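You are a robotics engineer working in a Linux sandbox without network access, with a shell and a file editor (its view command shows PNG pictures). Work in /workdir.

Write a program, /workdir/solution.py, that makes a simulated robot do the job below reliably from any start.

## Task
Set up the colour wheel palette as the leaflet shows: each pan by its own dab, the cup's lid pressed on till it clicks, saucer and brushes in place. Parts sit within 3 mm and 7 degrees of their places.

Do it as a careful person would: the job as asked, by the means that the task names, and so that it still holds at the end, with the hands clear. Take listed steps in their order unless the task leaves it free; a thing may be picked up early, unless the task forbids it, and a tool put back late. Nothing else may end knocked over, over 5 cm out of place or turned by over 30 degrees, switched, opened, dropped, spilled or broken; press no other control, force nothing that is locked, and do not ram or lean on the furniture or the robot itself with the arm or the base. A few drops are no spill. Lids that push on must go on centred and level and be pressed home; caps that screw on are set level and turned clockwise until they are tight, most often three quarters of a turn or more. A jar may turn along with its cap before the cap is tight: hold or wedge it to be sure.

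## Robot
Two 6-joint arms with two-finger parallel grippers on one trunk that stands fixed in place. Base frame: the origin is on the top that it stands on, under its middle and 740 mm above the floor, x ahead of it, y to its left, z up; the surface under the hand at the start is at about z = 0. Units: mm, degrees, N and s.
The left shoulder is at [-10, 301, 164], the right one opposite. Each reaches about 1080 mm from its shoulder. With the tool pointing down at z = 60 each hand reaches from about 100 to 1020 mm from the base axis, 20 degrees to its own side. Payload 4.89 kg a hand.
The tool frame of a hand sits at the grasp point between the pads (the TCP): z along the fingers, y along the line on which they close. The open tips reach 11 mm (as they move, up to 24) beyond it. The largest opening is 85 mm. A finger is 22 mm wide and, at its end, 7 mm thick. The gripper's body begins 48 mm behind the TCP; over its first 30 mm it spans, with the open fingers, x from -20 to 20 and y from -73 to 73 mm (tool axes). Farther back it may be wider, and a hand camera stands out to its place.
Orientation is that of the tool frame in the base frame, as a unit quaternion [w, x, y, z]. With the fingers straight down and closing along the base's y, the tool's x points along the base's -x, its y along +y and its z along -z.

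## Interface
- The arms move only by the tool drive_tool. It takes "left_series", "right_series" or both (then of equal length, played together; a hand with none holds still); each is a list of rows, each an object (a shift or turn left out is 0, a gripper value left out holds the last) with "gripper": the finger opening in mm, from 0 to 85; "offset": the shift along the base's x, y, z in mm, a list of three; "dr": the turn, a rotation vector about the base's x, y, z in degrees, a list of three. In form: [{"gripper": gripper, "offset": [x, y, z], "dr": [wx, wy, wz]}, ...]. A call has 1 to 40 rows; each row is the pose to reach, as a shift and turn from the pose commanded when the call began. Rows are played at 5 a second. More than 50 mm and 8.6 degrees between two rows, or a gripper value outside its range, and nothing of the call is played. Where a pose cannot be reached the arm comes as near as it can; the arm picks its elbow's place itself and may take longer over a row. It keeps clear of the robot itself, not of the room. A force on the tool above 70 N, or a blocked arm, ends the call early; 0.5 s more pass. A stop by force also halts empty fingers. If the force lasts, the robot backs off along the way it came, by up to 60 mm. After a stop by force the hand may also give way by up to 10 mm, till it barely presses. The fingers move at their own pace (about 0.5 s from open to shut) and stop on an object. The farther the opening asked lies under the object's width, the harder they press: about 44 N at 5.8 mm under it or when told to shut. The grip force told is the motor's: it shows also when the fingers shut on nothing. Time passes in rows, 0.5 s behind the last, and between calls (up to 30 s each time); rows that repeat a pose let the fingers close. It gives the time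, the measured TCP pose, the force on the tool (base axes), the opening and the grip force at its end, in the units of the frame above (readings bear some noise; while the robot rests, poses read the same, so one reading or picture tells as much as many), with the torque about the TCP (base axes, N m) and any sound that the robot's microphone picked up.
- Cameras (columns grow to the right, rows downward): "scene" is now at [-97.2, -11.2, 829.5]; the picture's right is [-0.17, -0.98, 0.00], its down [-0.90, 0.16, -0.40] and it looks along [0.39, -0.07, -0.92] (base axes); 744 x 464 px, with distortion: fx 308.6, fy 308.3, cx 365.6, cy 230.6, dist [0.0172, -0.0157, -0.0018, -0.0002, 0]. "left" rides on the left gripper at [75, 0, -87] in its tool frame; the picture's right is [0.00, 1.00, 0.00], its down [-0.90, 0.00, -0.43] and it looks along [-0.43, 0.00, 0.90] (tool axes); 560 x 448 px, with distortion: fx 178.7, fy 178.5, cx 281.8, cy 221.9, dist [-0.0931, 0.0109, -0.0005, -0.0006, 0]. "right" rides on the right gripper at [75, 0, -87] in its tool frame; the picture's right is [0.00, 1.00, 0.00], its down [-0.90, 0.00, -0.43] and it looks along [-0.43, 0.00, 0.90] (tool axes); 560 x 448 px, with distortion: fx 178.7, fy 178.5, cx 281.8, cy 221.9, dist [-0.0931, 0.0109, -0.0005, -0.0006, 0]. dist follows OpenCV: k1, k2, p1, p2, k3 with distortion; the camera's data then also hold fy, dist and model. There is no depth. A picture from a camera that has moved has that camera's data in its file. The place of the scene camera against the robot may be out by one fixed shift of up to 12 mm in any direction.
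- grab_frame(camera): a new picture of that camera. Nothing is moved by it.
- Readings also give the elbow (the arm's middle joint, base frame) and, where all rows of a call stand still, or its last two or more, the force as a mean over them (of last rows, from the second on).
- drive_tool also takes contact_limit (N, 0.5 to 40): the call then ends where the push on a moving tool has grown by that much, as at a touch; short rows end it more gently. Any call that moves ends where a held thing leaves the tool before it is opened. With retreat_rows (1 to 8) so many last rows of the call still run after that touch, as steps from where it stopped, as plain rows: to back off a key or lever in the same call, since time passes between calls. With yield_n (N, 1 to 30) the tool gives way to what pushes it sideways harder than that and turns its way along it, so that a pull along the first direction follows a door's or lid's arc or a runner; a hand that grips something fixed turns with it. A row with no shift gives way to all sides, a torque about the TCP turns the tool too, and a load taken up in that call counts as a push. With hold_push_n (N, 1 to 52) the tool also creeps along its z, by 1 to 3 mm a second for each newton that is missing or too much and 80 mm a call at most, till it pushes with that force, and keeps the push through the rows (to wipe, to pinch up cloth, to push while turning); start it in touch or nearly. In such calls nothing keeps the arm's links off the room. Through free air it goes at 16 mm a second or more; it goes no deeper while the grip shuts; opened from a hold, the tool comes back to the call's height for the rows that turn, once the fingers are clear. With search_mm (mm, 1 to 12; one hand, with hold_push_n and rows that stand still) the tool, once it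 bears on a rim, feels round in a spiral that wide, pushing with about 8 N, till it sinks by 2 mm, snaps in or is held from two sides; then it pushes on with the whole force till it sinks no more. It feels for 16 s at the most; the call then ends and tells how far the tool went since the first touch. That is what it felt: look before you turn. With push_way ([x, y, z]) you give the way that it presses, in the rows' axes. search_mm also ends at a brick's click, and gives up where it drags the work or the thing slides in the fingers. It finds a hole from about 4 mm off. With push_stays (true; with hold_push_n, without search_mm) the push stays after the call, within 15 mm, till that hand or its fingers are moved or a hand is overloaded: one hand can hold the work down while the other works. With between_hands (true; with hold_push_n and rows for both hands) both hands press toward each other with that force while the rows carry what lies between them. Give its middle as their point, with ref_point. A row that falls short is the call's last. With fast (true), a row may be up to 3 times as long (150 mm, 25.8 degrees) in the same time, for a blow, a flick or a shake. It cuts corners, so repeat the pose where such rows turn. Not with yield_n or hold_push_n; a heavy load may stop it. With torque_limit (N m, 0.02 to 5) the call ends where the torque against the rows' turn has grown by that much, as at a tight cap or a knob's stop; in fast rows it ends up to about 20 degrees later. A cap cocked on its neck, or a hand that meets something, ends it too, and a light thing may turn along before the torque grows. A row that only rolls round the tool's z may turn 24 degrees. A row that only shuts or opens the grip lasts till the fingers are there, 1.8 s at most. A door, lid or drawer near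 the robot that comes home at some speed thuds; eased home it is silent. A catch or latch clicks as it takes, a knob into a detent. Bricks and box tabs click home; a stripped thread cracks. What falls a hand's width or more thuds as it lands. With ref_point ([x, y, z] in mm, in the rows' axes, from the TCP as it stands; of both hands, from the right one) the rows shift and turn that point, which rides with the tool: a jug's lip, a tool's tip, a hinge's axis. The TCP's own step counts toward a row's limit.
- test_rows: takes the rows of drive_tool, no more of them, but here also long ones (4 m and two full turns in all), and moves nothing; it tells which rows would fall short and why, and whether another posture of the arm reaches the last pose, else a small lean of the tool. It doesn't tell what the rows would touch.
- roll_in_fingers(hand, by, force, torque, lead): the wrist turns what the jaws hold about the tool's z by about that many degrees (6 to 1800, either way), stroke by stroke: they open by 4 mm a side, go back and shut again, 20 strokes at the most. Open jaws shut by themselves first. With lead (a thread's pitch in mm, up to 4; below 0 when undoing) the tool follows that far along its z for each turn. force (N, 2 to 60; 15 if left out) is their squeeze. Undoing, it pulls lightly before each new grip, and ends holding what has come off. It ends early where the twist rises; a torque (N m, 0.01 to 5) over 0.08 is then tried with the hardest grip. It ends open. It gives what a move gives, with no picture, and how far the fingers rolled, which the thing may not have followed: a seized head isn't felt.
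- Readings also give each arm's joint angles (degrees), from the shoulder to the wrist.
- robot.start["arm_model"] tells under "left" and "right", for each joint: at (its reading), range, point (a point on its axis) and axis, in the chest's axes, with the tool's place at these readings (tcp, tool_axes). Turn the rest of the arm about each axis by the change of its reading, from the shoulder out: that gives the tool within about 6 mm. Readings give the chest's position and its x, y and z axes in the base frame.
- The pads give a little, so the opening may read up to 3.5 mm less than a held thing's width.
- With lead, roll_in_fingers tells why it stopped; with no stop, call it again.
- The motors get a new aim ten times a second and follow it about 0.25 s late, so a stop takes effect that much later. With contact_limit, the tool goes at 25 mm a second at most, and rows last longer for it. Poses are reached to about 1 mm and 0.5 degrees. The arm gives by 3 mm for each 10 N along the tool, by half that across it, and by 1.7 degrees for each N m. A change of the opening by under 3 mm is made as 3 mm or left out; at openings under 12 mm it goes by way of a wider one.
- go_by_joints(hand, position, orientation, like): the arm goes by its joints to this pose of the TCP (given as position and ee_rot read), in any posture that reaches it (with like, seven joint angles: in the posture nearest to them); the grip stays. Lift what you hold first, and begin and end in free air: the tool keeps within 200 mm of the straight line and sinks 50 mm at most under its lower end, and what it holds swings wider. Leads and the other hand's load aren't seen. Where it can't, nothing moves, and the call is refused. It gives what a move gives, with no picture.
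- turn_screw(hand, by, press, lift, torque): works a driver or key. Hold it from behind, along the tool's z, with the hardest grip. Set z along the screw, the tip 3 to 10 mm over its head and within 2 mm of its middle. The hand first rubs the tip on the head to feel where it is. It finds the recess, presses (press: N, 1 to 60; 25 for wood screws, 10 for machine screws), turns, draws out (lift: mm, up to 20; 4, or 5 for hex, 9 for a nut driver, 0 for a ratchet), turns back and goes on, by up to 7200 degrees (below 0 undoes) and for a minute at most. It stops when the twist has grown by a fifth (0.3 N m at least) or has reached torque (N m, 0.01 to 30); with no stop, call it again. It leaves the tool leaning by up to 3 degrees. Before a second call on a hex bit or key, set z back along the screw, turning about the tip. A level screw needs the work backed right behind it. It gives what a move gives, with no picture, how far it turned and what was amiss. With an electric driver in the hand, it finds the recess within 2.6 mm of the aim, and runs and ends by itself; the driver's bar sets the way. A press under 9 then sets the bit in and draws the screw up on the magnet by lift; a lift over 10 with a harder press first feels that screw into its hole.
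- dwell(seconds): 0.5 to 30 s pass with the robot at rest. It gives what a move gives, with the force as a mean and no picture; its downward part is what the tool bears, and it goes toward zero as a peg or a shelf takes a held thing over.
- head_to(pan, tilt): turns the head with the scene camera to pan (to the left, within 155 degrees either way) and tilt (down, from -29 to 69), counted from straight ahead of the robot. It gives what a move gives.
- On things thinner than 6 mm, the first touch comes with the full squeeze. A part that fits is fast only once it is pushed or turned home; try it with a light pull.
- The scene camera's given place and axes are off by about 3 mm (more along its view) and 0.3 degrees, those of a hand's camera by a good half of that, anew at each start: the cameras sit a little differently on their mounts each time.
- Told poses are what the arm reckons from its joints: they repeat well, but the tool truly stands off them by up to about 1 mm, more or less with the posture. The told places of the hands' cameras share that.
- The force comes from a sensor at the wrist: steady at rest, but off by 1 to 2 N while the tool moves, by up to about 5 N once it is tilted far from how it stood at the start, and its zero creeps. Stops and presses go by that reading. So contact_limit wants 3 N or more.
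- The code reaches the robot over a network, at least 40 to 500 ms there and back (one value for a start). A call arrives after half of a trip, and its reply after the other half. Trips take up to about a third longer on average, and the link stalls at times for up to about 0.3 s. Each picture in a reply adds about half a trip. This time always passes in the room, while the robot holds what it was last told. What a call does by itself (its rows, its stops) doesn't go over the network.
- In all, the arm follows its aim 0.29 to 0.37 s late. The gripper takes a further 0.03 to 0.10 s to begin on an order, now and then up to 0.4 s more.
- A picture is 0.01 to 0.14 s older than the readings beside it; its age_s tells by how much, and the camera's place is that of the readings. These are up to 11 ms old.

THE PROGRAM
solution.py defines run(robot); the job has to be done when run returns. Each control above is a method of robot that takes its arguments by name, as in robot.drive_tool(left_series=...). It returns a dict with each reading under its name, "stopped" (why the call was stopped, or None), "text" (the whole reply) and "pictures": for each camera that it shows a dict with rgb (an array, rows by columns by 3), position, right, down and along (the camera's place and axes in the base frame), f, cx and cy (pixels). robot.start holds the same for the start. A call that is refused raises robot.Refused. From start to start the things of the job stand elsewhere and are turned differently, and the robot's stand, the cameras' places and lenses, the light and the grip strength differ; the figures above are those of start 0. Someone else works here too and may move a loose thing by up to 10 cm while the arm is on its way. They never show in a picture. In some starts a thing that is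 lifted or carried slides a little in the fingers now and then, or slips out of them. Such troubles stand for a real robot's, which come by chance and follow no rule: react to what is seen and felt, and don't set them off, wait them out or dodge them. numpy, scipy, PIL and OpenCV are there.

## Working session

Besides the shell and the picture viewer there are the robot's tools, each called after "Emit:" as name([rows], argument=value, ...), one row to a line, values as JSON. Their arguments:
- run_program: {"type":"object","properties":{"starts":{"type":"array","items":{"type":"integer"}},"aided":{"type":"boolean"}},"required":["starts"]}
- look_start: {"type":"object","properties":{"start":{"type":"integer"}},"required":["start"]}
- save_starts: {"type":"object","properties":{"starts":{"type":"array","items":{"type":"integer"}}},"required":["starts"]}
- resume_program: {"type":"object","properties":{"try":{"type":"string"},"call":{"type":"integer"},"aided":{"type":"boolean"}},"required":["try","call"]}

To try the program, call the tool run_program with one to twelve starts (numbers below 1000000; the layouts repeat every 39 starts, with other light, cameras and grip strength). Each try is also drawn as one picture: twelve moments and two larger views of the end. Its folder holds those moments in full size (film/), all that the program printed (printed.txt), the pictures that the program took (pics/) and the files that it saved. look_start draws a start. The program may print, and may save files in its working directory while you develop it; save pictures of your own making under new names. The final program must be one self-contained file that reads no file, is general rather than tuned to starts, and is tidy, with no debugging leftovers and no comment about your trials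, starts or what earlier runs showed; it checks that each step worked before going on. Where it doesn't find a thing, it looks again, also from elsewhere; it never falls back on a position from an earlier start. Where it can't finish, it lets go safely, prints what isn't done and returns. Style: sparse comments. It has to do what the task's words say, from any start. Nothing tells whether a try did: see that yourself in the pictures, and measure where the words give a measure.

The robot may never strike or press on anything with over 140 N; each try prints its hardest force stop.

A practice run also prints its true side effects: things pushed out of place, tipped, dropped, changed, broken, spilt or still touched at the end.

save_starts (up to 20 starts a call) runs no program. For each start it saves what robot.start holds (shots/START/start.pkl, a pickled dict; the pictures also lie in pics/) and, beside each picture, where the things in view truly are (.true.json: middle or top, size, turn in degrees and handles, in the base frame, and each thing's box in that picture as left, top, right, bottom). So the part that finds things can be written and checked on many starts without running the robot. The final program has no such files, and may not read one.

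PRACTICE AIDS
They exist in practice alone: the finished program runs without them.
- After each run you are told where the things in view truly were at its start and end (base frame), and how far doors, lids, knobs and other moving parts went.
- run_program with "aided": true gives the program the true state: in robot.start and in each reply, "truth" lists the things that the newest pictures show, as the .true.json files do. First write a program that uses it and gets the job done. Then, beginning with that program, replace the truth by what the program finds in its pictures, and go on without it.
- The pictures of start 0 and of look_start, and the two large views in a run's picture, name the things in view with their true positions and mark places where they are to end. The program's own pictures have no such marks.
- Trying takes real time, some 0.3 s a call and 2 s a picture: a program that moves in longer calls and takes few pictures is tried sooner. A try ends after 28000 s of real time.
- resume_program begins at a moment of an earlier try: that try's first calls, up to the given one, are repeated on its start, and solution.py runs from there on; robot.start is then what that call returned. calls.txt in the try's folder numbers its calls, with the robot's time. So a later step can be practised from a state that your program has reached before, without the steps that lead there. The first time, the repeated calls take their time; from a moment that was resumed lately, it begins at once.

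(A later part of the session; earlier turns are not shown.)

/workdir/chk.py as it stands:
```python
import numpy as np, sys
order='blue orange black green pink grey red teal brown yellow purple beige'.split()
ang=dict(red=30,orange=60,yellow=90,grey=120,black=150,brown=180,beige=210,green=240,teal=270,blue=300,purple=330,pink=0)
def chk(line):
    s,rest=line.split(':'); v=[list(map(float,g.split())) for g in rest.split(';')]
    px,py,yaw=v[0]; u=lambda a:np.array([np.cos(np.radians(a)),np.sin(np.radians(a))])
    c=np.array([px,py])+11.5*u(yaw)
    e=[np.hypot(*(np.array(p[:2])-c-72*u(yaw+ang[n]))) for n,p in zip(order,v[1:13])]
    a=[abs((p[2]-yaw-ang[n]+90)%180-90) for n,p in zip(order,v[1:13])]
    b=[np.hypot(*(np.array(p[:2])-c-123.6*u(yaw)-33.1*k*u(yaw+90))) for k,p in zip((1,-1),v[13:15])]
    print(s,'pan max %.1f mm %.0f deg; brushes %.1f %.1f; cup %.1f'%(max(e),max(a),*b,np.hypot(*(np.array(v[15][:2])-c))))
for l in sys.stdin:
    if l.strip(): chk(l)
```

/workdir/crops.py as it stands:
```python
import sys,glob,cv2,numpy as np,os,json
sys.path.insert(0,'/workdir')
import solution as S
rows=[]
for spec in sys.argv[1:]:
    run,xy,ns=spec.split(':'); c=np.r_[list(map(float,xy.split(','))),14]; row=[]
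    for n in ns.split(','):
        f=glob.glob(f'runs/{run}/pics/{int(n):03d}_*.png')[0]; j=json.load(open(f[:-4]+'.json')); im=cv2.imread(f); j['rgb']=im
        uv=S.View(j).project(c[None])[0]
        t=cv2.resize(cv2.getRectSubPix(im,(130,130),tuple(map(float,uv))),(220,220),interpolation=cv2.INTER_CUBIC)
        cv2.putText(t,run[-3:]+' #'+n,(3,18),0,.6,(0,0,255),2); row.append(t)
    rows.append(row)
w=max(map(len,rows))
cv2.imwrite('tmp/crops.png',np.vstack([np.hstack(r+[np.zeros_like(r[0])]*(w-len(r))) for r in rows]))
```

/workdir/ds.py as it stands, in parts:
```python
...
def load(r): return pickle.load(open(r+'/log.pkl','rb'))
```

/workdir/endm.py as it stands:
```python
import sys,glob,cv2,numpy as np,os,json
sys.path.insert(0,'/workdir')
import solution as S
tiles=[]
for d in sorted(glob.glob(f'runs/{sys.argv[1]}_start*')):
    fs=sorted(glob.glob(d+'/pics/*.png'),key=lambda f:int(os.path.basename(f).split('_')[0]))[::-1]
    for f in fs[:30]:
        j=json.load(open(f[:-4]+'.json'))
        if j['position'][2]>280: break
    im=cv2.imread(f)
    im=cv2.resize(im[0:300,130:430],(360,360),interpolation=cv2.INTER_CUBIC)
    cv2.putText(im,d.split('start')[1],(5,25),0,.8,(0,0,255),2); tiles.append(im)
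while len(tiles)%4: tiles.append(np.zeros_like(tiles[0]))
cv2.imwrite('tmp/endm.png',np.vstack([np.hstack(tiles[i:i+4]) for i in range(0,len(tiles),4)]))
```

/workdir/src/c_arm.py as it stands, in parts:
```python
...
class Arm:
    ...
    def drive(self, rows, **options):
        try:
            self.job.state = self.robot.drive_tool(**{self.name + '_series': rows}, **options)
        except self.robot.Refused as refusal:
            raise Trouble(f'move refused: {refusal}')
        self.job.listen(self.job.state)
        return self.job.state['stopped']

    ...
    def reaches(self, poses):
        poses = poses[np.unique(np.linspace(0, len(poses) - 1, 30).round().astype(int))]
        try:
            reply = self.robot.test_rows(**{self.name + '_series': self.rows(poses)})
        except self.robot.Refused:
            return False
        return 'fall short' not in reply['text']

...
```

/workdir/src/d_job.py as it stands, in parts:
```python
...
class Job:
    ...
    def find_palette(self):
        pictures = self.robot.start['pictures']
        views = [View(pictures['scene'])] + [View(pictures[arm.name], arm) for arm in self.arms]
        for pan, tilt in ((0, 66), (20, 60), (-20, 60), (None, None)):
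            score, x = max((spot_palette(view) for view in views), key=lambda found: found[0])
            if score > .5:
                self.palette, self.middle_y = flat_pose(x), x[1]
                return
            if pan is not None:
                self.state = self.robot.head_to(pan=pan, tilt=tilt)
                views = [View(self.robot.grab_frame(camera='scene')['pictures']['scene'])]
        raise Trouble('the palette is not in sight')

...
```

Emit:
run_program(starts=[140,148,149,153,131,134,138,142,150,155], aided=false)

```text
start 140: the program ran to its end; ended at 881 s after 561 calls; force stops 0; side effects: none; picture: runs/031_start140/film.png
truly, at the start (base frame, mm): colour wheel palette middle [311.0, -19.0, 18.0], turned -90.0 degrees; blue paint pan middle [195.0, 349.0, 14.0], turned -71.0 degrees; orange paint pan middle [203.0, 284.0, 14.0], turned -68.0 degrees; black paint pan middle [175.0, 221.0, 12.0], turned -22.0 degrees; green paint pan middle [284.0, 363.0, 14.0], turned -148.0 degrees; pink paint pan middle [258.0, 273.0, 14.0], turned 133.0 degrees; grey paint pan middle [286.0, 200.0, 14.0], turned 0.0 degrees; red paint pan middle [204.0, -218.0, 14.0], turned 59.0 degrees; teal paint pan middle [217.0, -320.0, 14.0], turned -12.0 degrees; brown paint pan middle [217.0, -371.0, 14.0], turned 162.0 degrees; yellow paint pan middle [267.0, -241.0, 14.0], turned 109.0 degrees; purple paint pan middle [315.0, -313.0, 14.0], turned 146.0 degrees; beige paint pan middle [321.0, -428.0, 13.0], turned 52.0 degrees; wash brush middle [362.0, -332.0, 76.0], turned -90.0 degrees; quill brush middle [362.0, -394.0, 76.0], turned -90.0 degrees; water cup middle [349.0, 216.0, 28.0], turned 13.0 degrees
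truly, at the end (base frame, mm): colour wheel palette middle [312.0, -20.0, 18.0], turned -90.0 degrees; blue paint pan middle [250.0, -68.0, 17.0], turned 30.0 degrees; orange paint pan middle [374.0, -68.0, 17.0], turned -30.0 degrees; black paint pan middle [348.0, 31.0, 17.0], turned -120.0 degrees; green paint pan middle [250.0, 4.0, 17.0], turned 151.0 degrees; pink paint pan middle [312.0, -104.0, 17.0], turned 90.0 degrees; grey paint pan middle [374.0, 3.0, 17.0], turned 30.0 degrees; red paint pan middle [348.0, -94.0, 17.0], turned -60.0 degrees; teal paint pan middle [240.0, -32.0, 17.0], turned 0.0 degrees; brown paint pan middle [312.0, 39.0, 17.0], turned -90.0 degrees; yellow paint pan middle [384.0, -32.0, 17.0], turned -180.0 degrees; purple paint pan middle [276.0, -94.0, 17.0], turned -120.0 degrees; beige paint pan middle [276.0, 30.0, 17.0], turned 120.0 degrees; wash brush middle [346.0, -155.0, 79.0], turned -100.0 degrees; quill brush middle [279.0, -156.0, 79.0], turned -72.0 degrees; water cup middle [312.0, -32.0, 31.0], turned 23.0 degrees
Everything is in its place.

start 148: the program ran to its end; ended at 729 s after 588 calls; force stops 0; side effects: none; picture: runs/031_start148/film.png
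truly, at the start (base frame, mm): colour wheel palette middle [301.0, -16.0, 18.0], turned -90.0 degrees; blue paint pan middle [226.0, 338.0, 14.0], turned 130.0 degrees; orange paint pan middle [220.0, 285.0, 14.0], turned -3.0 degrees; black paint pan middle [215.0, 217.0, 14.0], turned 7.0 degrees; green paint pan middle [291.0, 397.0, 12.0], turned -103.0 degrees; pink paint pan middle [290.0, 279.0, 14.0], turned -6.0 degrees; grey paint pan middle [284.0, 212.0, 14.0], turned -1.0 degrees; red paint pan middle [182.0, -227.0, 14.0], turned -114.0 degrees; teal paint pan middle [227.0, -291.0, 14.0], turned 101.0 degrees; brown paint pan middle [210.0, -415.0, 14.0], turned 41.0 degrees; yellow paint pan middle [280.0, -252.0, 14.0], turned -13.0 degrees; purple paint pan middle [273.0, -320.0, 14.0], turned -14.0 degrees; beige paint pan middle [285.0, -365.0, 14.0], turned 162.0 degrees; wash brush middle [347.0, -338.0, 76.0], turned -95.0 degrees; quill brush middle [341.0, -400.0, 76.0], turned -95.0 degrees; water cup middle [388.0, 220.0, 28.0], turned 54.0 degrees
truly, at the end (base frame, mm): colour wheel palette middle [301.0, -17.0, 18.0], turned -90.0 degrees; blue paint pan middle [239.0, -64.0, 17.0], turned 30.0 degrees; orange paint pan middle [363.0, -65.0, 17.0], turned -31.0 degrees; black paint pan middle [338.0, 33.0, 17.0], turned -120.0 degrees; green paint pan middle [239.0, 8.0, 17.0], turned -30.0 degrees; pink paint pan middle [300.0, -101.0, 17.0], turned -90.0 degrees; grey paint pan middle [364.0, 6.0, 17.0], turned 30.0 degrees; red paint pan middle [337.0, -91.0, 17.0], turned -60.0 degrees; teal paint pan middle [230.0, -29.0, 17.0], turned 180.0 degrees; brown paint pan middle [302.0, 43.0, 17.0], turned -91.0 degrees; yellow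 paint pan middle [373.0, -29.0, 17.0], turned 0.0 degrees; purple paint pan middle [265.0, -91.0, 17.0], turned 60.0 degrees; beige paint pan middle [266.0, 33.0, 17.0], turned 119.0 degrees; wash brush middle [334.0, -153.0, 79.0], turned -86.0 degrees; quill brush middle [267.0, -153.0, 79.0], turned -45.0 degrees; water cup middle [301.0, -28.0, 31.0], turned 63.0 degrees
lid: it did not click
Everything is in its place.

start 149: the program ran to its end; ended at 890 s after 650 calls; force stops 0; side effects: none; picture: runs/031_start149/film.png
truly, at the start (base frame, mm): colour wheel palette middle [302.0, -70.0, 18.0], turned -90.0 degrees; blue paint pan middle [188.0, 350.0, 13.0], turned 70.0 degrees; orange paint pan middle [210.0, 230.0, 14.0], turned -64.0 degrees; black paint pan middle [217.0, 173.0, 14.0], turned 12.0 degrees; green paint pan middle [265.0, 352.0, 13.0], turned 128.0 degrees; pink paint pan middle [334.0, 190.0, 14.0], turned -87.0 degrees; grey paint pan middle [287.0, 173.0, 14.0], turned 4.0 degrees; red paint pan middle [198.0, -316.0, 14.0], turned 35.0 degrees; teal paint pan middle [176.0, -375.0, 13.0], turned 150.0 degrees; brown paint pan middle [228.0, -470.0, 14.0], turned 36.0 degrees; yellow paint pan middle [281.0, -256.0, 12.0], turned 23.0 degrees; purple paint pan middle [299.0, -391.0, 14.0], turned 48.0 degrees; beige paint pan middle [318.0, -466.0, 14.0], turned 15.0 degrees; wash brush middle [362.0, -382.0, 76.0], turned -90.0 degrees; quill brush middle [362.0, -444.0, 76.0], turned -90.0 degrees; water cup middle [414.0, 140.0, 26.0], turned 71.0 degrees
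truly, at the end (base frame, mm): colour wheel palette middle [301.0, -74.0, 18.0], turned -89.0 degrees; blue paint pan middle [239.0, -122.0, 17.0], turned 31.0 degrees; orange paint pan middle [363.0, -120.0, 17.0], turned -29.0 degrees; black paint pan middle [336.0, -23.0, 17.0], turned -120.0 degrees; green paint pan middle [238.0, -49.0, 17.0], turned 151.0 degrees; pink paint pan middle [301.0, -157.0, 17.0], turned -90.0 degrees; grey paint pan middle [362.0, -48.0, 17.0], turned 31.0 degrees; red paint pan middle [337.0, -147.0, 17.0], turned 120.0 degrees; teal paint pan middle [229.0, -86.0, 17.0], turned 0.0 degrees; brown paint pan middle [300.0, -13.0, 17.0], turned 91.0 degrees; yellow paint pan middle [373.0, -84.0, 17.0], turned 0.0 degrees; purple paint pan middle [265.0, -148.0, 17.0], turned 60.0 degrees; beige paint pan middle [264.0, -24.0, 17.0], turned 120.0 degrees; wash brush middle [335.0, -208.0, 79.0], turned -98.0 degrees; quill brush middle [269.0, -210.0, 79.0], turned -38.0 degrees; water cup middle [301.0, -85.0, 31.0], turned 60.0 degrees
teal pan: the fingers met something
lid: it did not click
Everything is in its place.

start 153: the program ran to its end; ended at 966 s after 590 calls; force stops 0; side effects: none; picture: runs/031_start153/film.png
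truly, at the start (base frame, mm): colour wheel palette middle [302.0, -20.0, 18.0], turned -90.0 degrees; blue paint pan middle [216.0, 396.0, 12.0], turned 30.0 degrees; orange paint pan middle [226.0, 245.0, 14.0], turned -180.0 degrees; black paint pan middle [173.0, 225.0, 11.0], turned 87.0 degrees; green paint pan middle [249.0, 323.0, 14.0], turned 33.0 degrees; pink paint pan middle [287.0, 280.0, 14.0], turned -1.0 degrees; grey paint pan middle [288.0, 178.0, 14.0], turned -130.0 degrees; red paint pan middle [208.0, -220.0, 14.0], turned -53.0 degrees; teal paint pan middle [241.0, -303.0, 14.0], turned -171.0 degrees; brown paint pan middle [210.0, -375.0, 14.0], turned -17.0 degrees; yellow paint pan middle [297.0, -216.0, 13.0], turned 137.0 degrees; purple paint pan middle [309.0, -311.0, 14.0], turned -16.0 degrees; beige paint pan middle [322.0, -425.0, 14.0], turned -150.0 degrees; wash brush middle [379.0, -344.0, 76.0], turned -94.0 degrees; quill brush middle [375.0, -406.0, 76.0], turned -94.0 degrees; water cup middle [373.0, 213.0, 28.0], turned -5.0 degrees
truly, at the end (base frame, mm): colour wheel palette middle [300.0, -21.0, 18.0], turned -90.0 degrees; blue paint pan middle [237.0, -69.0, 17.0], turned 30.0 degrees; orange paint pan middle [362.0, -69.0, 17.0], turned 150.0 degrees; black paint pan middle [335.0, 29.0, 17.0], turned -120.0 degrees; green paint pan middle [237.0, 3.0, 17.0], turned -30.0 degrees; pink paint pan middle [299.0, -105.0, 17.0], turned -90.0 degrees; grey paint pan middle [362.0, 3.0, 17.0], turned -150.0 degrees; red paint pan middle [336.0, -95.0, 17.0], turned -60.0 degrees; teal paint pan middle [228.0, -33.0, 17.0], turned -180.0 degrees; brown paint pan middle [299.0, 39.0, 17.0], turned 90.0 degrees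; yellow paint pan middle [371.0, -33.0, 17.0], turned -180.0 degrees; purple paint pan middle [264.0, -95.0, 17.0], turned 60.0 degrees; beige paint pan middle [264.0, 29.0, 17.0], turned -60.0 degrees; wash brush middle [333.0, -157.0, 79.0], turned -103.0 degrees; quill brush middle [267.0, -156.0, 79.0], turned -104.0 degrees; water cup middle [300.0, -32.0, 31.0], turned -17.0 degrees
saucer: stopped on the way: stopped in row 5 (right hand): the held thing left the tool; the commanded pose is now the measured one
Everything is in its place.

start 131: the program ran to its end; ended at 854 s after 587 calls; force stops 0; side effects: none; picture: runs/031_start131/film.png
truly, at the start (base frame, mm): colour wheel palette middle [316.0, -13.0, 18.0], turned -86.0 degrees; blue paint pan middle [206.0, 312.0, 14.0], turned 16.0 degrees; orange paint pan middle [209.0, 273.0, 14.0], turned 5.0 degrees; black paint pan middle [200.0, 209.0, 14.0], turned 51.0 degrees; green paint pan middle [297.0, 396.0, 11.0], turned 93.0 degrees; pink paint pan middle [262.0, 289.0, 14.0], turned 91.0 degrees; grey paint pan middle [254.0, 182.0, 14.0], turned -168.0 degrees; red paint pan middle [173.0, -264.0, 12.0], turned 48.0 degrees; teal paint pan middle [186.0, -322.0, 14.0], turned 1.0 degrees; brown paint pan middle [228.0, -414.0, 14.0], turned -156.0 degrees; yellow paint pan middle [257.0, -287.0, 14.0], turned -127.0 degrees; purple paint pan middle [248.0, -362.0, 14.0], turned 32.0 degrees; beige paint pan middle [340.0, -438.0, 11.0], turned -38.0 degrees; wash brush middle [362.0, -332.0, 76.0], turned -90.0 degrees; quill brush middle [362.0, -394.0, 76.0], turned -90.0 degrees; water cup middle [350.0, 235.0, 28.0], turned -138.0 degrees
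truly, at the end (base frame, mm): colour wheel palette middle [313.0, -10.0, 18.0], turned -87.0 degrees; blue paint pan middle [254.0, -62.0, 17.0], turned -147.0 degrees; orange paint pan middle [378.0, -55.0, 17.0], turned -26.0 degrees; black paint pan middle [347.0, 42.0, 17.0], turned -117.0 degrees; green paint pan middle [250.0, 10.0, 17.0], turned 153.0 degrees; pink paint pan middle [319.0, -94.0, 17.0], turned 93.0 degrees; grey paint pan middle [374.0, 18.0, 17.0], turned -147.0 degrees; red paint pan middle [354.0, -83.0, 17.0], turned 124.0 degrees; teal paint pan middle [242.0, -26.0, 17.0], turned 3.0 degrees; brown paint pan middle [310.0, 50.0, 17.0], turned 93.0 degrees; yellow paint pan middle [385.0, -18.0, 17.0], turned -177.0 degrees; purple paint pan middle [282.0, -86.0, 17.0], turned 63.0 degrees; beige paint pan middle [275.0, 38.0, 17.0], turned -57.0 degrees; wash brush middle [354.0, -144.0, 79.0], turned -97.0 degrees; quill brush middle [288.0, -147.0, 79.0], turned -97.0 degrees; water cup middle [315.0, -21.0, 31.0], turned -147.0 degrees
lid: the looks at it do not agree
Everything is in its place.

start 134: the program ran to its end; ended at 767 s after 573 calls; force stops 0; side effects: none; picture: runs/031_start134/film.png
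truly, at the start (base frame, mm): colour wheel palette middle [299.0, -15.0, 18.0], turned -87.0 degrees; blue paint pan middle [188.0, 329.0, 14.0], turned -21.0 degrees; orange paint pan middle [237.0, 295.0, 14.0], turned -110.0 degrees; black paint pan middle [213.0, 229.0, 14.0], turned 11.0 degrees; green paint pan middle [273.0, 367.0, 14.0], turned -130.0 degrees; pink paint pan middle [299.0, 280.0, 14.0], turned -23.0 degrees; grey paint pan middle [283.0, 228.0, 14.0], turned 3.0 degrees; red paint pan middle [189.0, -224.0, 14.0], turned 29.0 degrees; teal paint pan middle [247.0, -297.0, 14.0], turned -55.0 degrees; yellow paint pan middle [289.0, -222.0, 14.0], turned 97.0 degrees; purple paint pan middle [327.0, -289.0, 14.0], turned -18.0 degrees; beige paint pan middle [362.0, -418.0, 12.0], turned 137.0 degrees; wash brush middle [372.0, -312.0, 76.0], turned -86.0 degrees; quill brush middle [377.0, -373.0, 76.0], turned -86.0 degrees; water cup middle [346.0, 211.0, 28.0], turned 148.0 degrees; glazed saucer middle [389.0, -223.0, 15.0], turned -71.0 degrees
truly, at the end (base frame, mm): colour wheel palette middle [297.0, -12.0, 18.0], turned -88.0 degrees; blue paint pan middle [237.0, -62.0, 17.0], turned -148.0 degrees; orange paint pan middle [361.0, -58.0, 17.0], turned -28.0 degrees; black paint pan middle [331.0, 39.0, 17.0], turned 62.0 degrees; green paint pan middle [234.0, 10.0, 17.0], turned 152.0 degrees; pink paint pan middle [301.0, -96.0, 17.0], turned -87.0 degrees; grey paint pan middle [358.0, 15.0, 17.0], turned 32.0 degrees; red paint pan middle [336.0, -85.0, 17.0], turned 122.0 degrees; teal paint pan middle [225.0, -26.0, 17.0], turned 2.0 degrees; brown paint pan middle [295.0, 49.0, 17.0], turned -88.0 degrees; yellow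 paint pan middle [370.0, -22.0, 17.0], turned -178.0 degrees; purple paint pan middle [265.0, -87.0, 17.0], turned 62.0 degrees; beige paint pan middle [259.0, 37.0, 17.0], turned 122.0 degrees; wash brush middle [336.0, -146.0, 79.0], turned -92.0 degrees; quill brush middle [270.0, -149.0, 79.0], turned -93.0 degrees; water cup middle [298.0, -23.0, 31.0], turned 139.0 degrees
beige pan: it does not go in
Everything is in its place.

start 138: the program ran to its end; ended at 946 s after 604 calls; force stops 0; side effects: none; picture: runs/031_start138/film.png
truly, at the start (base frame, mm): colour wheel palette middle [311.0, -129.0, 18.0], turned -95.0 degrees; blue paint pan middle [236.0, 249.0, 14.0], turned -26.0 degrees; orange paint pan middle [172.0, 201.0, 11.0], turned -92.0 degrees; black paint pan middle [189.0, 126.0, 14.0], turned -101.0 degrees; green paint pan middle [318.0, 288.0, 13.0], turned 96.0 degrees; pink paint pan middle [287.0, 180.0, 14.0], turned -1.0 degrees; grey paint pan middle [270.0, 111.0, 14.0], turned -29.0 degrees; red paint pan middle [193.0, -341.0, 14.0], turned -134.0 degrees; teal paint pan middle [208.0, -432.0, 14.0], turned -79.0 degrees; brown paint pan middle [258.0, -538.0, 11.0], turned -12.0 degrees; yellow paint pan middle [249.0, -342.0, 14.0], turned 115.0 degrees; purple paint pan middle [297.0, -421.0, 14.0], turned -154.0 degrees; beige paint pan middle [287.0, -488.0, 14.0], turned 11.0 degrees; wash brush middle [362.0, -432.0, 76.0], turned -90.0 degrees; quill brush middle [362.0, -494.0, 76.0], turned -90.0 degrees; water cup middle [362.0, 112.0, 28.0], turned -90.0 degrees
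truly, at the end (base frame, mm): colour wheel palette middle [311.0, -129.0, 18.0], turned -95.0 degrees; blue paint pan middle [244.0, -171.0, 17.0], turned -155.0 degrees; orange paint pan middle [369.0, -182.0, 17.0], turned -35.0 degrees; black paint pan middle [352.0, -82.0, 17.0], turned -126.0 degrees; green paint pan middle [251.0, -99.0, 17.0], turned 145.0 degrees; pink paint pan middle [303.0, -212.0, 17.0], turned -95.0 degrees; grey paint pan middle [376.0, -111.0, 17.0], turned 25.0 degrees; red paint pan middle [340.0, -206.0, 17.0], turned -65.0 degrees; teal paint pan middle [238.0, -135.0, 17.0], turned -5.0 degrees; brown paint pan middle [316.0, -69.0, 17.0], turned -95.0 degrees; yellow paint pan middle [382.0, -147.0, 17.0], turned -6.0 degrees; purple paint pan middle [268.0, -199.0, 17.0], turned -125.0 degrees; beige paint pan middle [280.0, -75.0, 17.0], turned 115.0 degrees; wash brush middle [332.0, -267.0, 79.0], turned -86.0 degrees; quill brush middle [266.0, -261.0, 79.0], turned -65.0 degrees; water cup middle [311.0, -141.0, 31.0], turned -85.0 degrees
orange pan: stopped on the way: stopped in row 14 (left hand): the held thing left the tool; the commanded pose is now the measured one
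yellow pan: the looks at it do not agree
Everything is in its place.

start 142: the program ran to its end; ended at 870 s after 592 calls; force stops 0; side effects: none; picture: runs/031_start142/film.png
truly, at the start (base frame, mm): colour wheel palette middle [302.0, -20.0, 18.0], turned -90.0 degrees; blue paint pan middle [249.0, 367.0, 14.0], turned -40.0 degrees; orange paint pan middle [235.0, 294.0, 14.0], turned -130.0 degrees; black paint pan middle [231.0, 235.0, 14.0], turned -147.0 degrees; green paint pan middle [337.0, 390.0, 13.0], turned 80.0 degrees; pink paint pan middle [287.0, 280.0, 14.0], turned -1.0 degrees; grey paint pan middle [327.0, 170.0, 13.0], turned 89.0 degrees; red paint pan middle [176.0, -209.0, 11.0], turned -116.0 degrees; teal paint pan middle [232.0, -306.0, 14.0], turned 50.0 degrees; brown paint pan middle [234.0, -413.0, 14.0], turned -59.0 degrees; yellow paint pan middle [325.0, -231.0, 14.0], turned 120.0 degrees; purple paint pan middle [277.0, -357.0, 14.0], turned -93.0 degrees; beige paint pan middle [296.0, -435.0, 11.0], turned -168.0 degrees; wash brush middle [362.0, -332.0, 76.0], turned -90.0 degrees; quill brush middle [362.0, -394.0, 76.0], turned -90.0 degrees; water cup middle [415.0, 192.0, 26.0], turned 0.0 degrees
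truly, at the end (base frame, mm): colour wheel palette middle [302.0, -20.0, 18.0], turned -90.0 degrees; blue paint pan middle [240.0, -68.0, 17.0], turned -150.0 degrees; orange paint pan middle [364.0, -67.0, 17.0], turned 150.0 degrees; black paint pan middle [338.0, 30.0, 17.0], turned 60.0 degrees; green paint pan middle [240.0, 4.0, 17.0], turned 150.0 degrees; pink paint pan middle [302.0, -104.0, 17.0], turned -90.0 degrees; grey paint pan middle [364.0, 4.0, 17.0], turned 30.0 degrees; red paint pan middle [338.0, -95.0, 17.0], turned 120.0 degrees; teal paint pan middle [230.0, -32.0, 17.0], turned 0.0 degrees; brown paint pan middle [302.0, 41.0, 17.0], turned 90.0 degrees; yellow paint pan middle [374.0, -32.0, 17.0], turned -179.0 degrees; purple paint pan middle [266.0, -94.0, 17.0], turned -120.0 degrees; beige paint pan middle [266.0, 30.0, 17.0], turned -59.0 degrees; wash brush middle [335.0, -155.0, 79.0], turned -79.0 degrees; quill brush middle [269.0, -155.0, 79.0], turned -100.0 degrees; water cup middle [302.0, -31.0, 31.0], turned 11.0 degrees
red pan: stopped while lifting
purple pan: it is not where it was
Everything is in its place.

start 150: the program ran to its end; ended at 740 s after 537 calls; force stops 0; side effects: none; picture: runs/031_start150/film.png
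truly, at the start (base frame, mm): colour wheel palette middle [325.0, -136.0, 18.0], turned -89.0 degrees; blue paint pan middle [180.0, 293.0, 14.0], turned 121.0 degrees; orange paint pan middle [200.0, 242.0, 14.0], turned 89.0 degrees; black paint pan middle [204.0, 129.0, 14.0], turned 46.0 degrees; green paint pan middle [288.0, 290.0, 14.0], turned 173.0 degrees; pink paint pan middle [313.0, 258.0, 14.0], turned 148.0 degrees; grey paint pan middle [259.0, 141.0, 14.0], turned -4.0 degrees; red paint pan middle [182.0, -306.0, 12.0], turned 91.0 degrees; teal paint pan middle [217.0, -420.0, 14.0], turned -12.0 degrees; brown paint pan middle [195.0, -533.0, 12.0], turned 106.0 degrees; yellow paint pan middle [287.0, -352.0, 14.0], turned -8.0 degrees; purple paint pan middle [311.0, -418.0, 14.0], turned 23.0 degrees; beige paint pan middle [287.0, -488.0, 14.0], turned 11.0 degrees; wash brush middle [362.0, -432.0, 76.0], turned -90.0 degrees; quill brush middle [362.0, -494.0, 76.0], turned -90.0 degrees; water cup middle [324.0, 185.0, 28.0], turned 91.0 degrees
truly, at the end (base frame, mm): colour wheel palette middle [323.0, -135.0, 18.0], turned -89.0 degrees; blue paint pan middle [261.0, -184.0, 17.0], turned -149.0 degrees; orange paint pan middle [385.0, -183.0, 17.0], turned 151.0 degrees; black paint pan middle [358.0, -84.0, 17.0], turned 61.0 degrees; green paint pan middle [261.0, -111.0, 17.0], turned 151.0 degrees; pink paint pan middle [324.0, -219.0, 17.0], turned 91.0 degrees; grey paint pan middle [386.0, -110.0, 17.0], turned 31.0 degrees; red paint pan middle [360.0, -209.0, 17.0], turned 121.0 degrees; teal paint pan middle [252.0, -148.0, 17.0], turned 1.0 degrees; brown paint pan middle [322.0, -75.0, 17.0], turned 90.0 degrees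; yellow paint pan middle [395.0, -146.0, 17.0], turned 1.0 degrees; purple paint pan middle [288.0, -210.0, 17.0], turned 61.0 degrees; beige paint pan middle [287.0, -85.0, 17.0], turned 121.0 degrees; wash brush middle [357.0, -270.0, 79.0], turned -59.0 degrees; quill brush middle [292.0, -271.0, 79.0], turned -100.0 degrees; water cup middle [323.0, -146.0, 31.0], turned 82.0 degrees
Everything is in its place.

start 155: the program ran to its end; ended at 945 s after 648 calls; force stops 0; side effects: none; picture: runs/031_start155/film.png
truly, at the start (base frame, mm): colour wheel palette middle [317.0, -23.0, 18.0], turned -89.0 degrees; blue paint pan middle [212.0, 391.0, 13.0], turned -138.0 degrees; orange paint pan middle [214.0, 287.0, 14.0], turned -97.0 degrees; black paint pan middle [201.0, 240.0, 14.0], turned 151.0 degrees; green paint pan middle [299.0, 381.0, 14.0], turned 46.0 degrees; pink paint pan middle [272.0, 280.0, 14.0], turned -3.0 degrees; grey paint pan middle [271.0, 198.0, 14.0], turned -40.0 degrees; red paint pan middle [215.0, -232.0, 14.0], turned -105.0 degrees; teal paint pan middle [195.0, -297.0, 14.0], turned -68.0 degrees; brown paint pan middle [212.0, -366.0, 14.0], turned -12.0 degrees; yellow paint pan middle [287.0, -252.0, 14.0], turned -8.0 degrees; purple paint pan middle [306.0, -341.0, 14.0], turned 17.0 degrees; beige paint pan middle [234.0, -433.0, 12.0], turned -157.0 degrees; wash brush middle [362.0, -332.0, 76.0], turned -90.0 degrees; quill brush middle [362.0, -394.0, 76.0], turned -90.0 degrees; water cup middle [338.0, 193.0, 28.0], turned 146.0 degrees
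truly, at the end (base frame, mm): colour wheel palette middle [315.0, -25.0, 18.0], turned -88.0 degrees; blue paint pan middle [254.0, -75.0, 17.0], turned -149.0 degrees; orange paint pan middle [379.0, -71.0, 17.0], turned 151.0 degrees; black paint pan middle [350.0, 27.0, 17.0], turned 61.0 degrees; green paint pan middle [252.0, -2.0, 17.0], turned -28.0 degrees; pink paint pan middle [317.0, -109.0, 17.0], turned -88.0 degrees; grey paint pan middle [377.0, 1.0, 17.0], turned 32.0 degrees; red paint pan middle [353.0, -98.0, 17.0], turned -58.0 degrees; teal paint pan middle [244.0, -39.0, 17.0], turned 1.0 degrees; brown paint pan middle [314.0, 35.0, 17.0], turned 91.0 degrees; yellow paint pan middle [387.0, -35.0, 17.0], turned 1.0 degrees; purple paint pan middle [281.0, -100.0, 17.0], turned 62.0 degrees; beige paint pan middle [277.0, 25.0, 17.0], turned 122.0 degrees; wash brush middle [352.0, -159.0, 79.0], turned -97.0 degrees; quill brush middle [286.0, -161.0, 79.0], turned -98.0 degrees; water cup middle [315.0, -38.0, 31.0], turned 133.0 degrees
lid: it did not click
Everything is in its place.
```

```bash
cd /workdir && python3 chk.py <<'EOF'
140:312 -20 -90;250 -68 30;374 -68 -30;348 31 -120;250 4 151;312 -104 90;374 3 30;348 -94 -60;240 -32 0;312 39 -90;384 -32 -180;276 -94 -120;276 30 120;346 -155;279 -156;312 -32
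148:301 -17 -90;239 -64 30;363 -65 -31;338 33 -120;239 8 -30;300 -101 -90;364 6 30;337 -91 -60;230 -29 180;302 43 -91;373 -29 0;265 -91 60;266 33 119;334 -153;267 -153;301 -28
149:301 -74 -89;239 -122 31;363 -120 -29;336 -23 -120;238 -49 151;301 -157 -90;362 -48 31;337 -147 120;229 -86 0;300 -13 91;373 -84 0;265 -148 60;264 -24 120;335 -208;269 -210;301 -85
153:300 -21 -90;237 -69 30;362 -69 150;335 29 -120;237 3 -30;299 -105 -90;362 3 -150;336 -95 -60;228 -33 -180;299 39 90;371 -33 -180;264 -95 60;264 29 -60;333 -157;267 -156;300 -32
131:313 -10 -87;254 -62 -147;378 -55 -26;347 42 -117;250 10 153;319 -94 93;374 18 -147;354 -83 124;242 -26 3;310 50 93;385 -18 -177;282 -86 63;275 38 -57;354 -144;288 -147;315 -21
134:297 -12 -88;237 -62 -148;361 -58 -28;331 39 62;234 10 152;301 -96 -87;358 15 32;336 -85 122;225 -26 2;295 49 -88;370 -22 -178;265 -87 62;259 37 122;336 -146;270 -149;298 -23
138:311 -129 -95;244 -171 -155;369 -182 -35;352 -82 -126;251 -99 145;303 -212 -95;376 -111 25;340 -206 -65;238 -135 -5;316 -69 -95;382 -147 -6;268 -199 -125;280 -75 115;332 -267;266 -261;311 -141
142:302 -20 -90;240 -68 -150;364 -67 150;338 30 60;240 4 150;302 -104 -90;364 4 30;338 -95 120;230 -32 0;302 41 90;374 -32 -179;266 -94 -120;266 30 -59;335 -155;269 -155;302 -31
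150:323 -135 -89;261 -184 -149;385 -183 151;358 -84 61;261 -111 151;324 -219 91;386 -110 31;360 -209 121;252 -148 1;322 -75 90;395 -146 1;288 -210 61;287 -85 121;357 -270;292 -271;323 -146
155:315 -25 -88;254 -75 -149;379 -71 151;350 27 61;252 -2 -28;317 -109 -88;377 1 32;353 -98 -58;244 -39 1;314 35 91;387 -35 1;281 -100 62;277 25 122;352 -159;286 -161;315 -38
EOF
python3 endm.py 031; python3 - <<'EOF'
import glob,os,json,numpy as np
for s in (148,149,155):
    d=f'/workdir/runs/031_start{s}'
    p=[x for x in sorted(glob.glob(d+'/pics/*.json'),key=lambda f:int(os.path.basename(f).split('_')[0])) if not os.path.basename(x).startswith('000')]
    g=[int(l.split()[0]) for l in open(d+'/calls.txt') if 'grab' in l]
    L=[(os.path.basename(f)[:3],c,np.array(json.load(open(f))['position']).round().astype(int).tolist()) for f,c in zip(p,g) if 'left' in f and 390<c<580]
    print(s,' '.join(f'{a}/{c}:{q[1]},{q[2]}' for a,c,q in L))
EOF
```

```text
140 pan max 1.5 mm 1 deg; brushes 0.9 0.9; cup 0.5
148 pan max 1.6 mm 1 deg; brushes 0.9 1.3; cup 0.5
149 pan max 1.6 mm 1 deg; brushes 1.5 1.3; cup 0.5
153 pan max 1.3 mm 0 deg; brushes 0.9 0.1; cup 0.5
131 pan max 1.7 mm 1 deg; brushes 1.2 1.0; cup 1.5
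134 pan max 1.4 mm 1 deg; brushes 1.2 1.6; cup 0.8
138 pan max 1.2 mm 1 deg; brushes 0.6 0.4; cup 1.1
142 pan max 1.1 mm 1 deg; brushes 0.1 0.1; cup 0.5
150 pan max 2.0 mm 1 deg; brushes 1.5 0.4; cup 0.5
155 pan max 1.2 mm 1 deg; brushes 0.8 0.7; cup 1.6
148 449/406:279,201 454/411:195,172 462/419:-66,168 468/424:-64,181 471/427:-22,206 474/430:365,174 478/434:276,140 486/442:-102,186 504/459:-102,189 507/462:8,209 510/465:-24,210 513/468:10,215 518/472:-68,195 522/476:-81,186 530/484:-85,186 542/496:-85,188 546/499:-33,210
149 438/394:17,154 444/400:17,155 447/403:6,177 481/435:232,198 486/440:167,180 494/448:-46,169 499/453:-47,182 503/456:-88,206 506/459:215,172 510/463:322,141 518/471:-12,186 535/487:-12,188 538/490:-98,210 541/493:-108,209
155 439/397:83,126 443/400:25,178 476/432:243,201 481/437:146,172 491/446:-75,168 496/451:-74,182 499/454:15,206 502/457:290,173 506/461:392,153 510/465:394,141 518/473:22,186 535/489:21,187 538/492:-28,210 541/495:-79,209
```

View /workdir/tmp/endm.png

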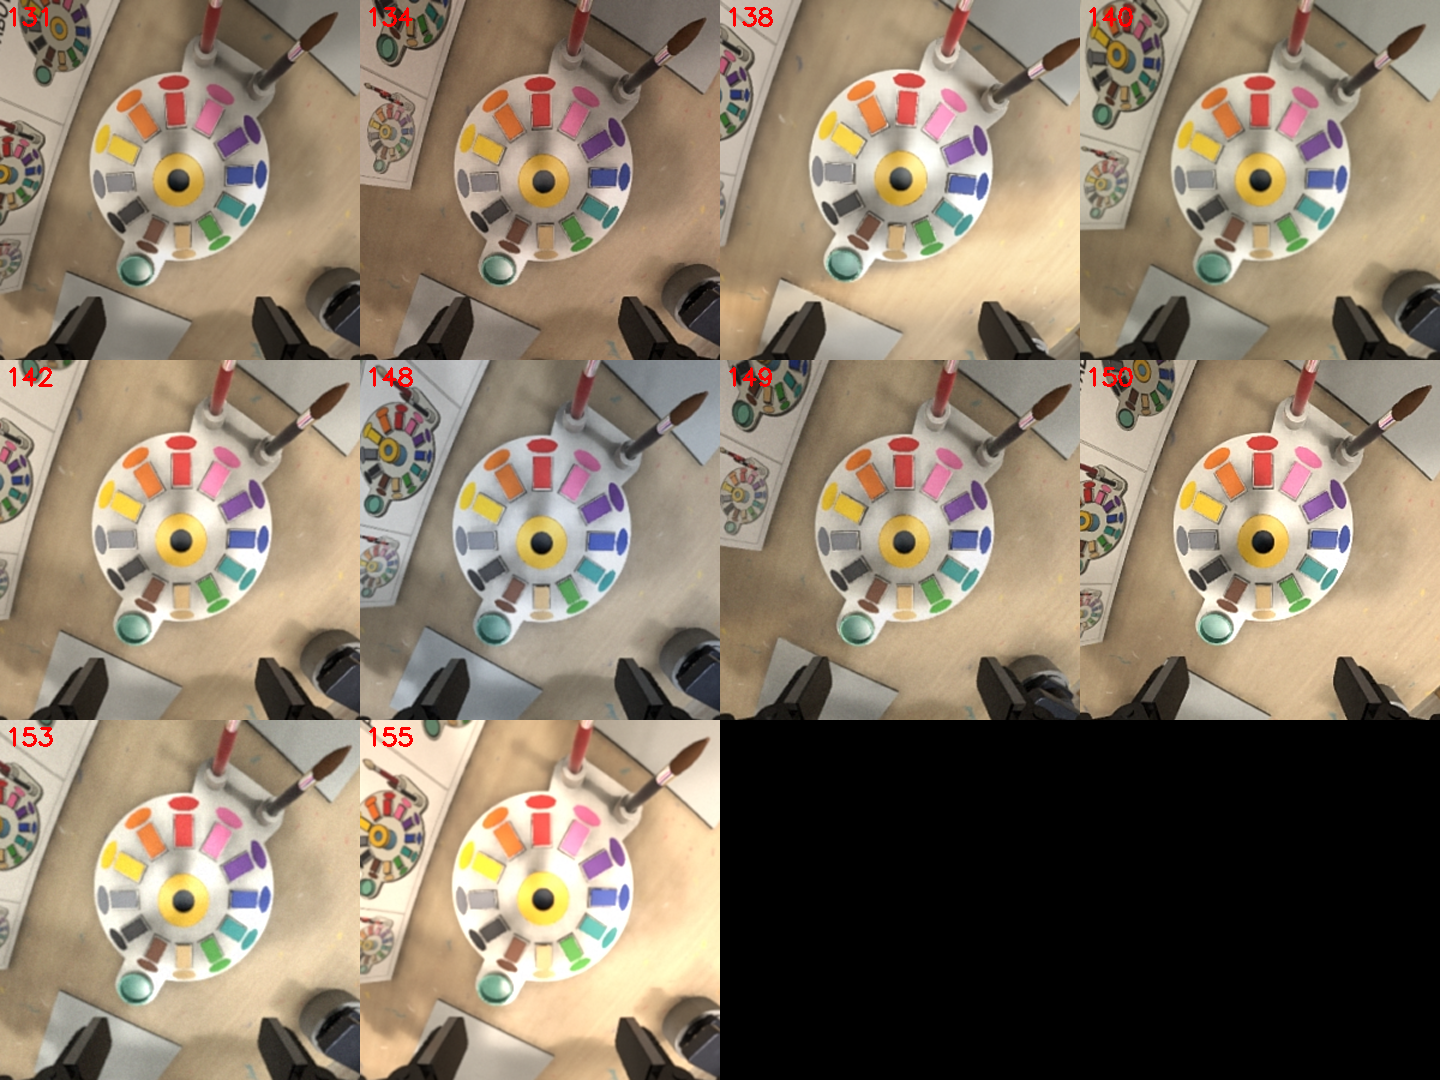

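```bash
cd /workdir && sed -i 's/,14\]; row/,50]; row/; s/(130,130)/(170,170)/' crops.py && python3 crops.py 031_start148:301,-28:486,504,507,510,530,542,546 031_start149:301,-85:518,535,538,541 031_start155:315,-38:518,535,538,541; f(){ sed -n "$2" runs/031_start$1/calls.txt | tr '\n' ';' | sed 's/drive_tool/D/g;s/test_rows/T/g;s/grab_frame/G/g;s/ s / /g'; echo; }; f 148 '442,499p'; f 149 '471,493p';  ls runs/031_start149/pics | grep png | sed 's/.png//' | awk -F_ '$1>540 && $1<625' | tr '\n' ' '; echo; ls runs/031_start155/pics | grep png | sed 's/.png//' | awk -F_ '$1>540 && $1<625' | tr '\n' ' '
```

```text
442 536.9 G;443 538.1 D;444 539.0 D;445 541.0 D;446 542.7 D;447 545.0 D;448 547.1 D;449 548.9 D;450 549.8 D;451 551.1 D;452 553.2 D;453 557.1 D;454 558.0 D;455 562.1 D;456 563.6 D;457 564.5 D;458 565.8 D;459 565.8 G;460 566.0 T;461 567.8 D;462 567.9 G;463 568.1 T;464 570.0 D;465 570.1 G;466 570.4 T;467 572.1 D;468 572.1 G;469 572.6 T;470 574.0 D;471 574.1 T;472 574.2 G;473 574.5 T;474 575.8 D;475 575.9 T;476 575.9 G;477 577.0 D;478 578.5 D;479 579.8 D;480 581.0 D;481 581.1 T;482 582.0 D;483 582.0 T;484 582.1 G;485 583.3 D;486 586.0 D;487 587.3 D;488 589.1 D;489 590.0 D;490 591.2 D;491 594.5 D;492 598.6 D;493 600.2 D;494 601.3 D;495 602.6 D;496 602.8 G;497 603.0 T;498 604.8 D;499 604.9 G;
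471 628.5 G;472 629.7 D;473 631.9 D;474 633.4 D;475 635.8 D;476 637.8 D;477 639.6 D;478 640.6 D;479 642.0 D;480 644.2 D;481 648.5 D;482 650.1 D;483 654.9 D;484 656.5 D;485 657.5 D;486 658.9 D;487 659.0 G;488 659.1 T;489 661.1 D;490 661.2 G;491 661.5 T;492 663.4 D;493 663.5 G;
541_left 546_right 551_right 555_right 564_right 576_right 579_right 582_right 586_right 595_right 602_right 605_right 608_right 614_right 623_right 
541_left 547_right 552_right 556_right 560_right 568_right 582_right 585_right 588_right 592_right 600_right 605_right 608_right 611_right 617_right 
```

View /workdir/tmp/crops.png

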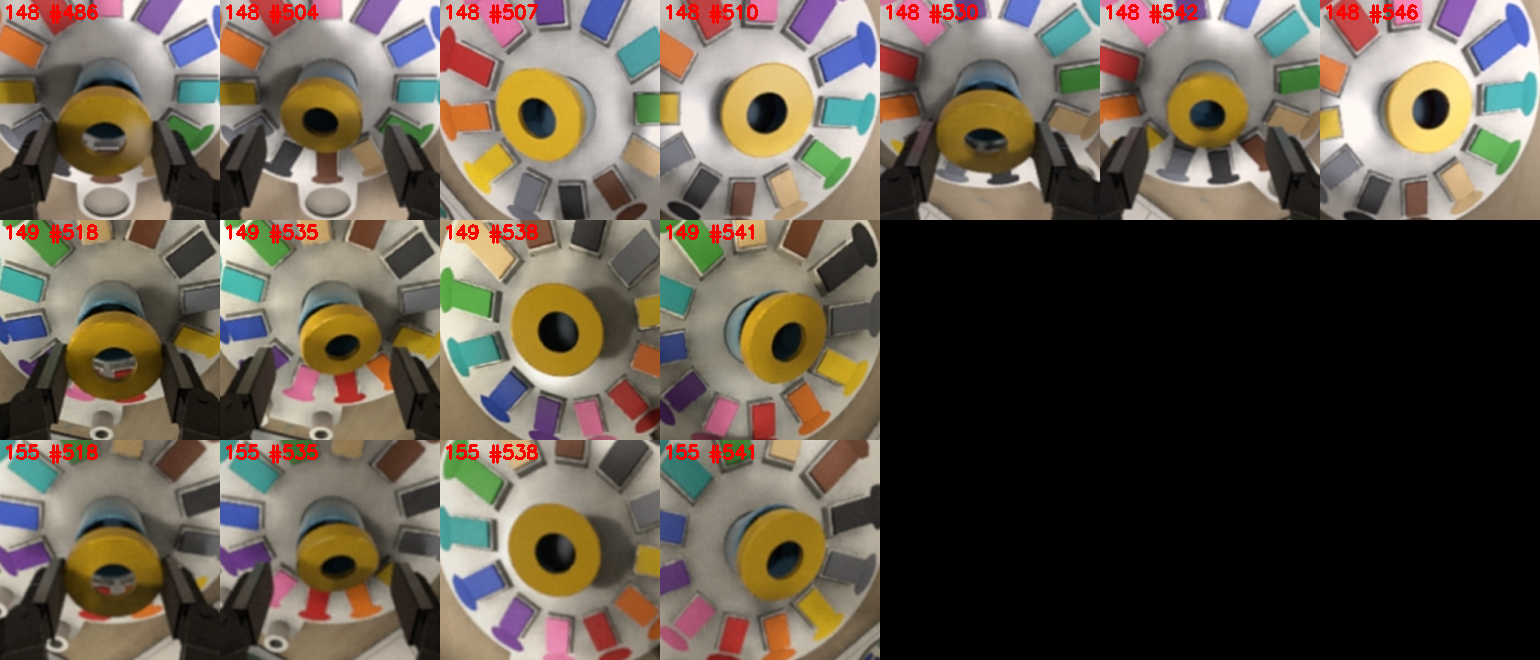

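```bash
cd /workdir && sed -n '70,102p' src/x_dev.py | cut -c1-260; cat > solution.py <<'EOF'
def run(robot):
    s = robot.start
    print(s['left_position'], s['left_ee_rot'], s['left_opening'], s['left_contact_force'])
    seen = {}
    for c in ('scene', 'left', 'right'):
        t = robot.grab_frame(camera=c).get('truth')
        for u in (t['things'] if isinstance(t, dict) else t) or []:
            seen[u['name']] = u
    for n in ('splash lid', 'water cup', 'glazed saucer'):
        u = seen.get(n)
        print(n, u and {k: u[k] for k in ('centre', 'tilt')})
EOF
```

```text
    hook(Job,'survey',lambda s,r,*a:w('survey',s.palette_coords(),[x.camera_shift for x in s.arms],'lost',[p.name for p in s.parts if p.lost],*[f'\n      {p.name} {err(p)}' for p in s.parts if not p.done and not p.lost and tn(p) in TR and norm(p.middle(p.pose)
    hook(Job,'observe',lambda s,r,p,v:w('  obs',err(p),'b',(last[0][1]*100).round(),'c',round(p.coloured(v[-1:],p.pose),2)))
    hook(Job,'reach_for',lambda s,r,p:w(f'reach #{R.n}',p.name,r[0].name,r[0].coords(p.pose@r[1]),'slant',round(angle_between(r[1][:3,2],-UP)),r[2],r[3]))
    hook(Job,'pick',lambda s,r,p:w('  picked',r[0].reading('opening'),r[0].reading('finger_force'),inverse(r[0].grip)[:3,3]))
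    hook(Job,'measure_in_hand',lambda s,r,arm,v:w('  in hand',inverse(arm.grip)[:3,3],err(arm.held,arm.pose@inverse(arm.grip)),'pal',s.palette_coords()))
    hook(Job,'insert',lambda s,r,arm,p:w('  home',(arm.pose@inverse(arm.grip)-s.seat(p))[:3,3]))
    lf=[None];fit=Part.fit
    def f2(s,*a): lf[0]=fit(s,*a);return lf[0]
    Part.fit=f2
    hook(Job,'at_seat',lambda s,r,p,v:w('  SEATED' if r else '  ?seat',p.name,(lf[0][0]-s.seat(p))[:3,3],round(p.twist(lf[0][0],s.seat(p))),round(np.mean(np.r_[lf[0][1][0],0]),2),round(p.coloured([v],lf[0][0]),2),err(p,s.seat(p))))
    hook(Job,'examine',lambda s,r,p,v:w('  EXAM ok' if p.done else '  !!NOT SEATED',p.name,p.middle(last[0][0])-p.middle(s.seat(p)),err(p,last[0][0]),(last[0][1]*100).round(),round(p.coloured(v,last[0][0]),2)))
    for n in ('set_aside','calibrate','overlook','search','track_palette','look_across','confirm','press_lid','review','inspect')+(('confirm_look','circle_palette') if hasattr(Job,'confirm_look') else ()): hook(Job,n,(lambda s,r,*a:w('  aside done')) if n=='se
    if DROP.get('swap'):
        sv=Job.survey
        def s2(s,*a):
            sv(s,*a)
            if s.surveys==1:
                a,b=[p for p in s.parts if p.name in DROP['swap']];a.pose,b.pose,a.views,b.views=b.pose,a.pose,b.views,a.views
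        Job.survey=s2
    if ONLY:
        pl=Job.place
        def p2(s,p):
            if p.name in ONLY: return pl(s,p)
            p.done=True
        Job.place=p2
    try: _run(R())
    except Exception: w(traceback.format_exc());print(traceback.format_exc()[-600:])
    job=J[0]
    for p in job.parts:
        u=TR.get(tn(p));S=job.seat(p)
        if p.name not in('lid','saucer') and u and (norm(p.middle(S)-u['centre'])>2.6 or u['tilt']>4 or (not p.radius and abs(wrap(heading(S[:3,0])-u['yaw'],180))>5)): w('FINAL off',p.name,err(p,S))
    w('END',R.n,time.process_time())
    pickle.dump(LOG,open('log.pkl','wb'))
```

Emit:
resume_program(try="031_start148", call=588, aided=true)

```text
start 148: the program ran to its end; ended at 729 s after 3 calls; force stops 0; side effects: none; picture: runs/032_start148/film.png
truly, at the start (base frame, mm): colour wheel palette middle [301.0, -16.0, 18.0], turned -90.0 degrees; blue paint pan middle [226.0, 338.0, 14.0], turned 130.0 degrees; orange paint pan middle [220.0, 285.0, 14.0], turned -3.0 degrees; black paint pan middle [215.0, 217.0, 14.0], turned 7.0 degrees; green paint pan middle [291.0, 397.0, 12.0], turned -103.0 degrees; pink paint pan middle [290.0, 279.0, 14.0], turned -6.0 degrees; grey paint pan middle [284.0, 212.0, 14.0], turned -1.0 degrees; red paint pan middle [182.0, -227.0, 14.0], turned -114.0 degrees; teal paint pan middle [227.0, -291.0, 14.0], turned 101.0 degrees; brown paint pan middle [210.0, -415.0, 14.0], turned 41.0 degrees; yellow paint pan middle [280.0, -252.0, 14.0], turned -13.0 degrees; purple paint pan middle [273.0, -320.0, 14.0], turned -14.0 degrees; beige paint pan middle [285.0, -365.0, 14.0], turned 162.0 degrees; wash brush middle [347.0, -338.0, 76.0], turned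 -95.0 degrees; quill brush middle [341.0, -400.0, 76.0], turned -95.0 degrees; water cup middle [388.0, 220.0, 28.0], turned 54.0 degrees
truly, at the end (base frame, mm): colour wheel palette middle [301.0, -17.0, 18.0], turned -90.0 degrees; blue paint pan middle [239.0, -64.0, 17.0], turned 30.0 degrees; orange paint pan middle [363.0, -65.0, 17.0], turned -31.0 degrees; black paint pan middle [338.0, 33.0, 17.0], turned -120.0 degrees; green paint pan middle [239.0, 8.0, 17.0], turned -30.0 degrees; pink paint pan middle [300.0, -101.0, 17.0], turned -90.0 degrees; grey paint pan middle [364.0, 6.0, 17.0], turned 30.0 degrees; red paint pan middle [337.0, -91.0, 17.0], turned -60.0 degrees; teal paint pan middle [230.0, -29.0, 17.0], turned 180.0 degrees; brown paint pan middle [302.0, 43.0, 17.0], turned -91.0 degrees; yellow paint pan middle [373.0, -29.0, 17.0], turned 0.0 degrees; purple paint pan middle [265.0, -91.0, 17.0], turned 60.0 degrees; beige paint pan middle [266.0, 33.0, 17.0], turned 119.0 degrees; wash brush middle [334.0, -153.0, 79.0], turned -86.0 degrees; quill brush middle [267.0, -153.0, 79.0], turned -45.0 degrees; water cup middle [301.0, -28.0, 31.0], turned 63.0 degrees
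[370.1, 370.5, 219.1] [0.003, -0.706, 0.708, 0.002] 85.1 [0.2, -0.4, 1.1]
splash lid None
water cup {'centre': [301.0, -28.0, 31.0], 'tilt': 0}
glazed saucer None
```

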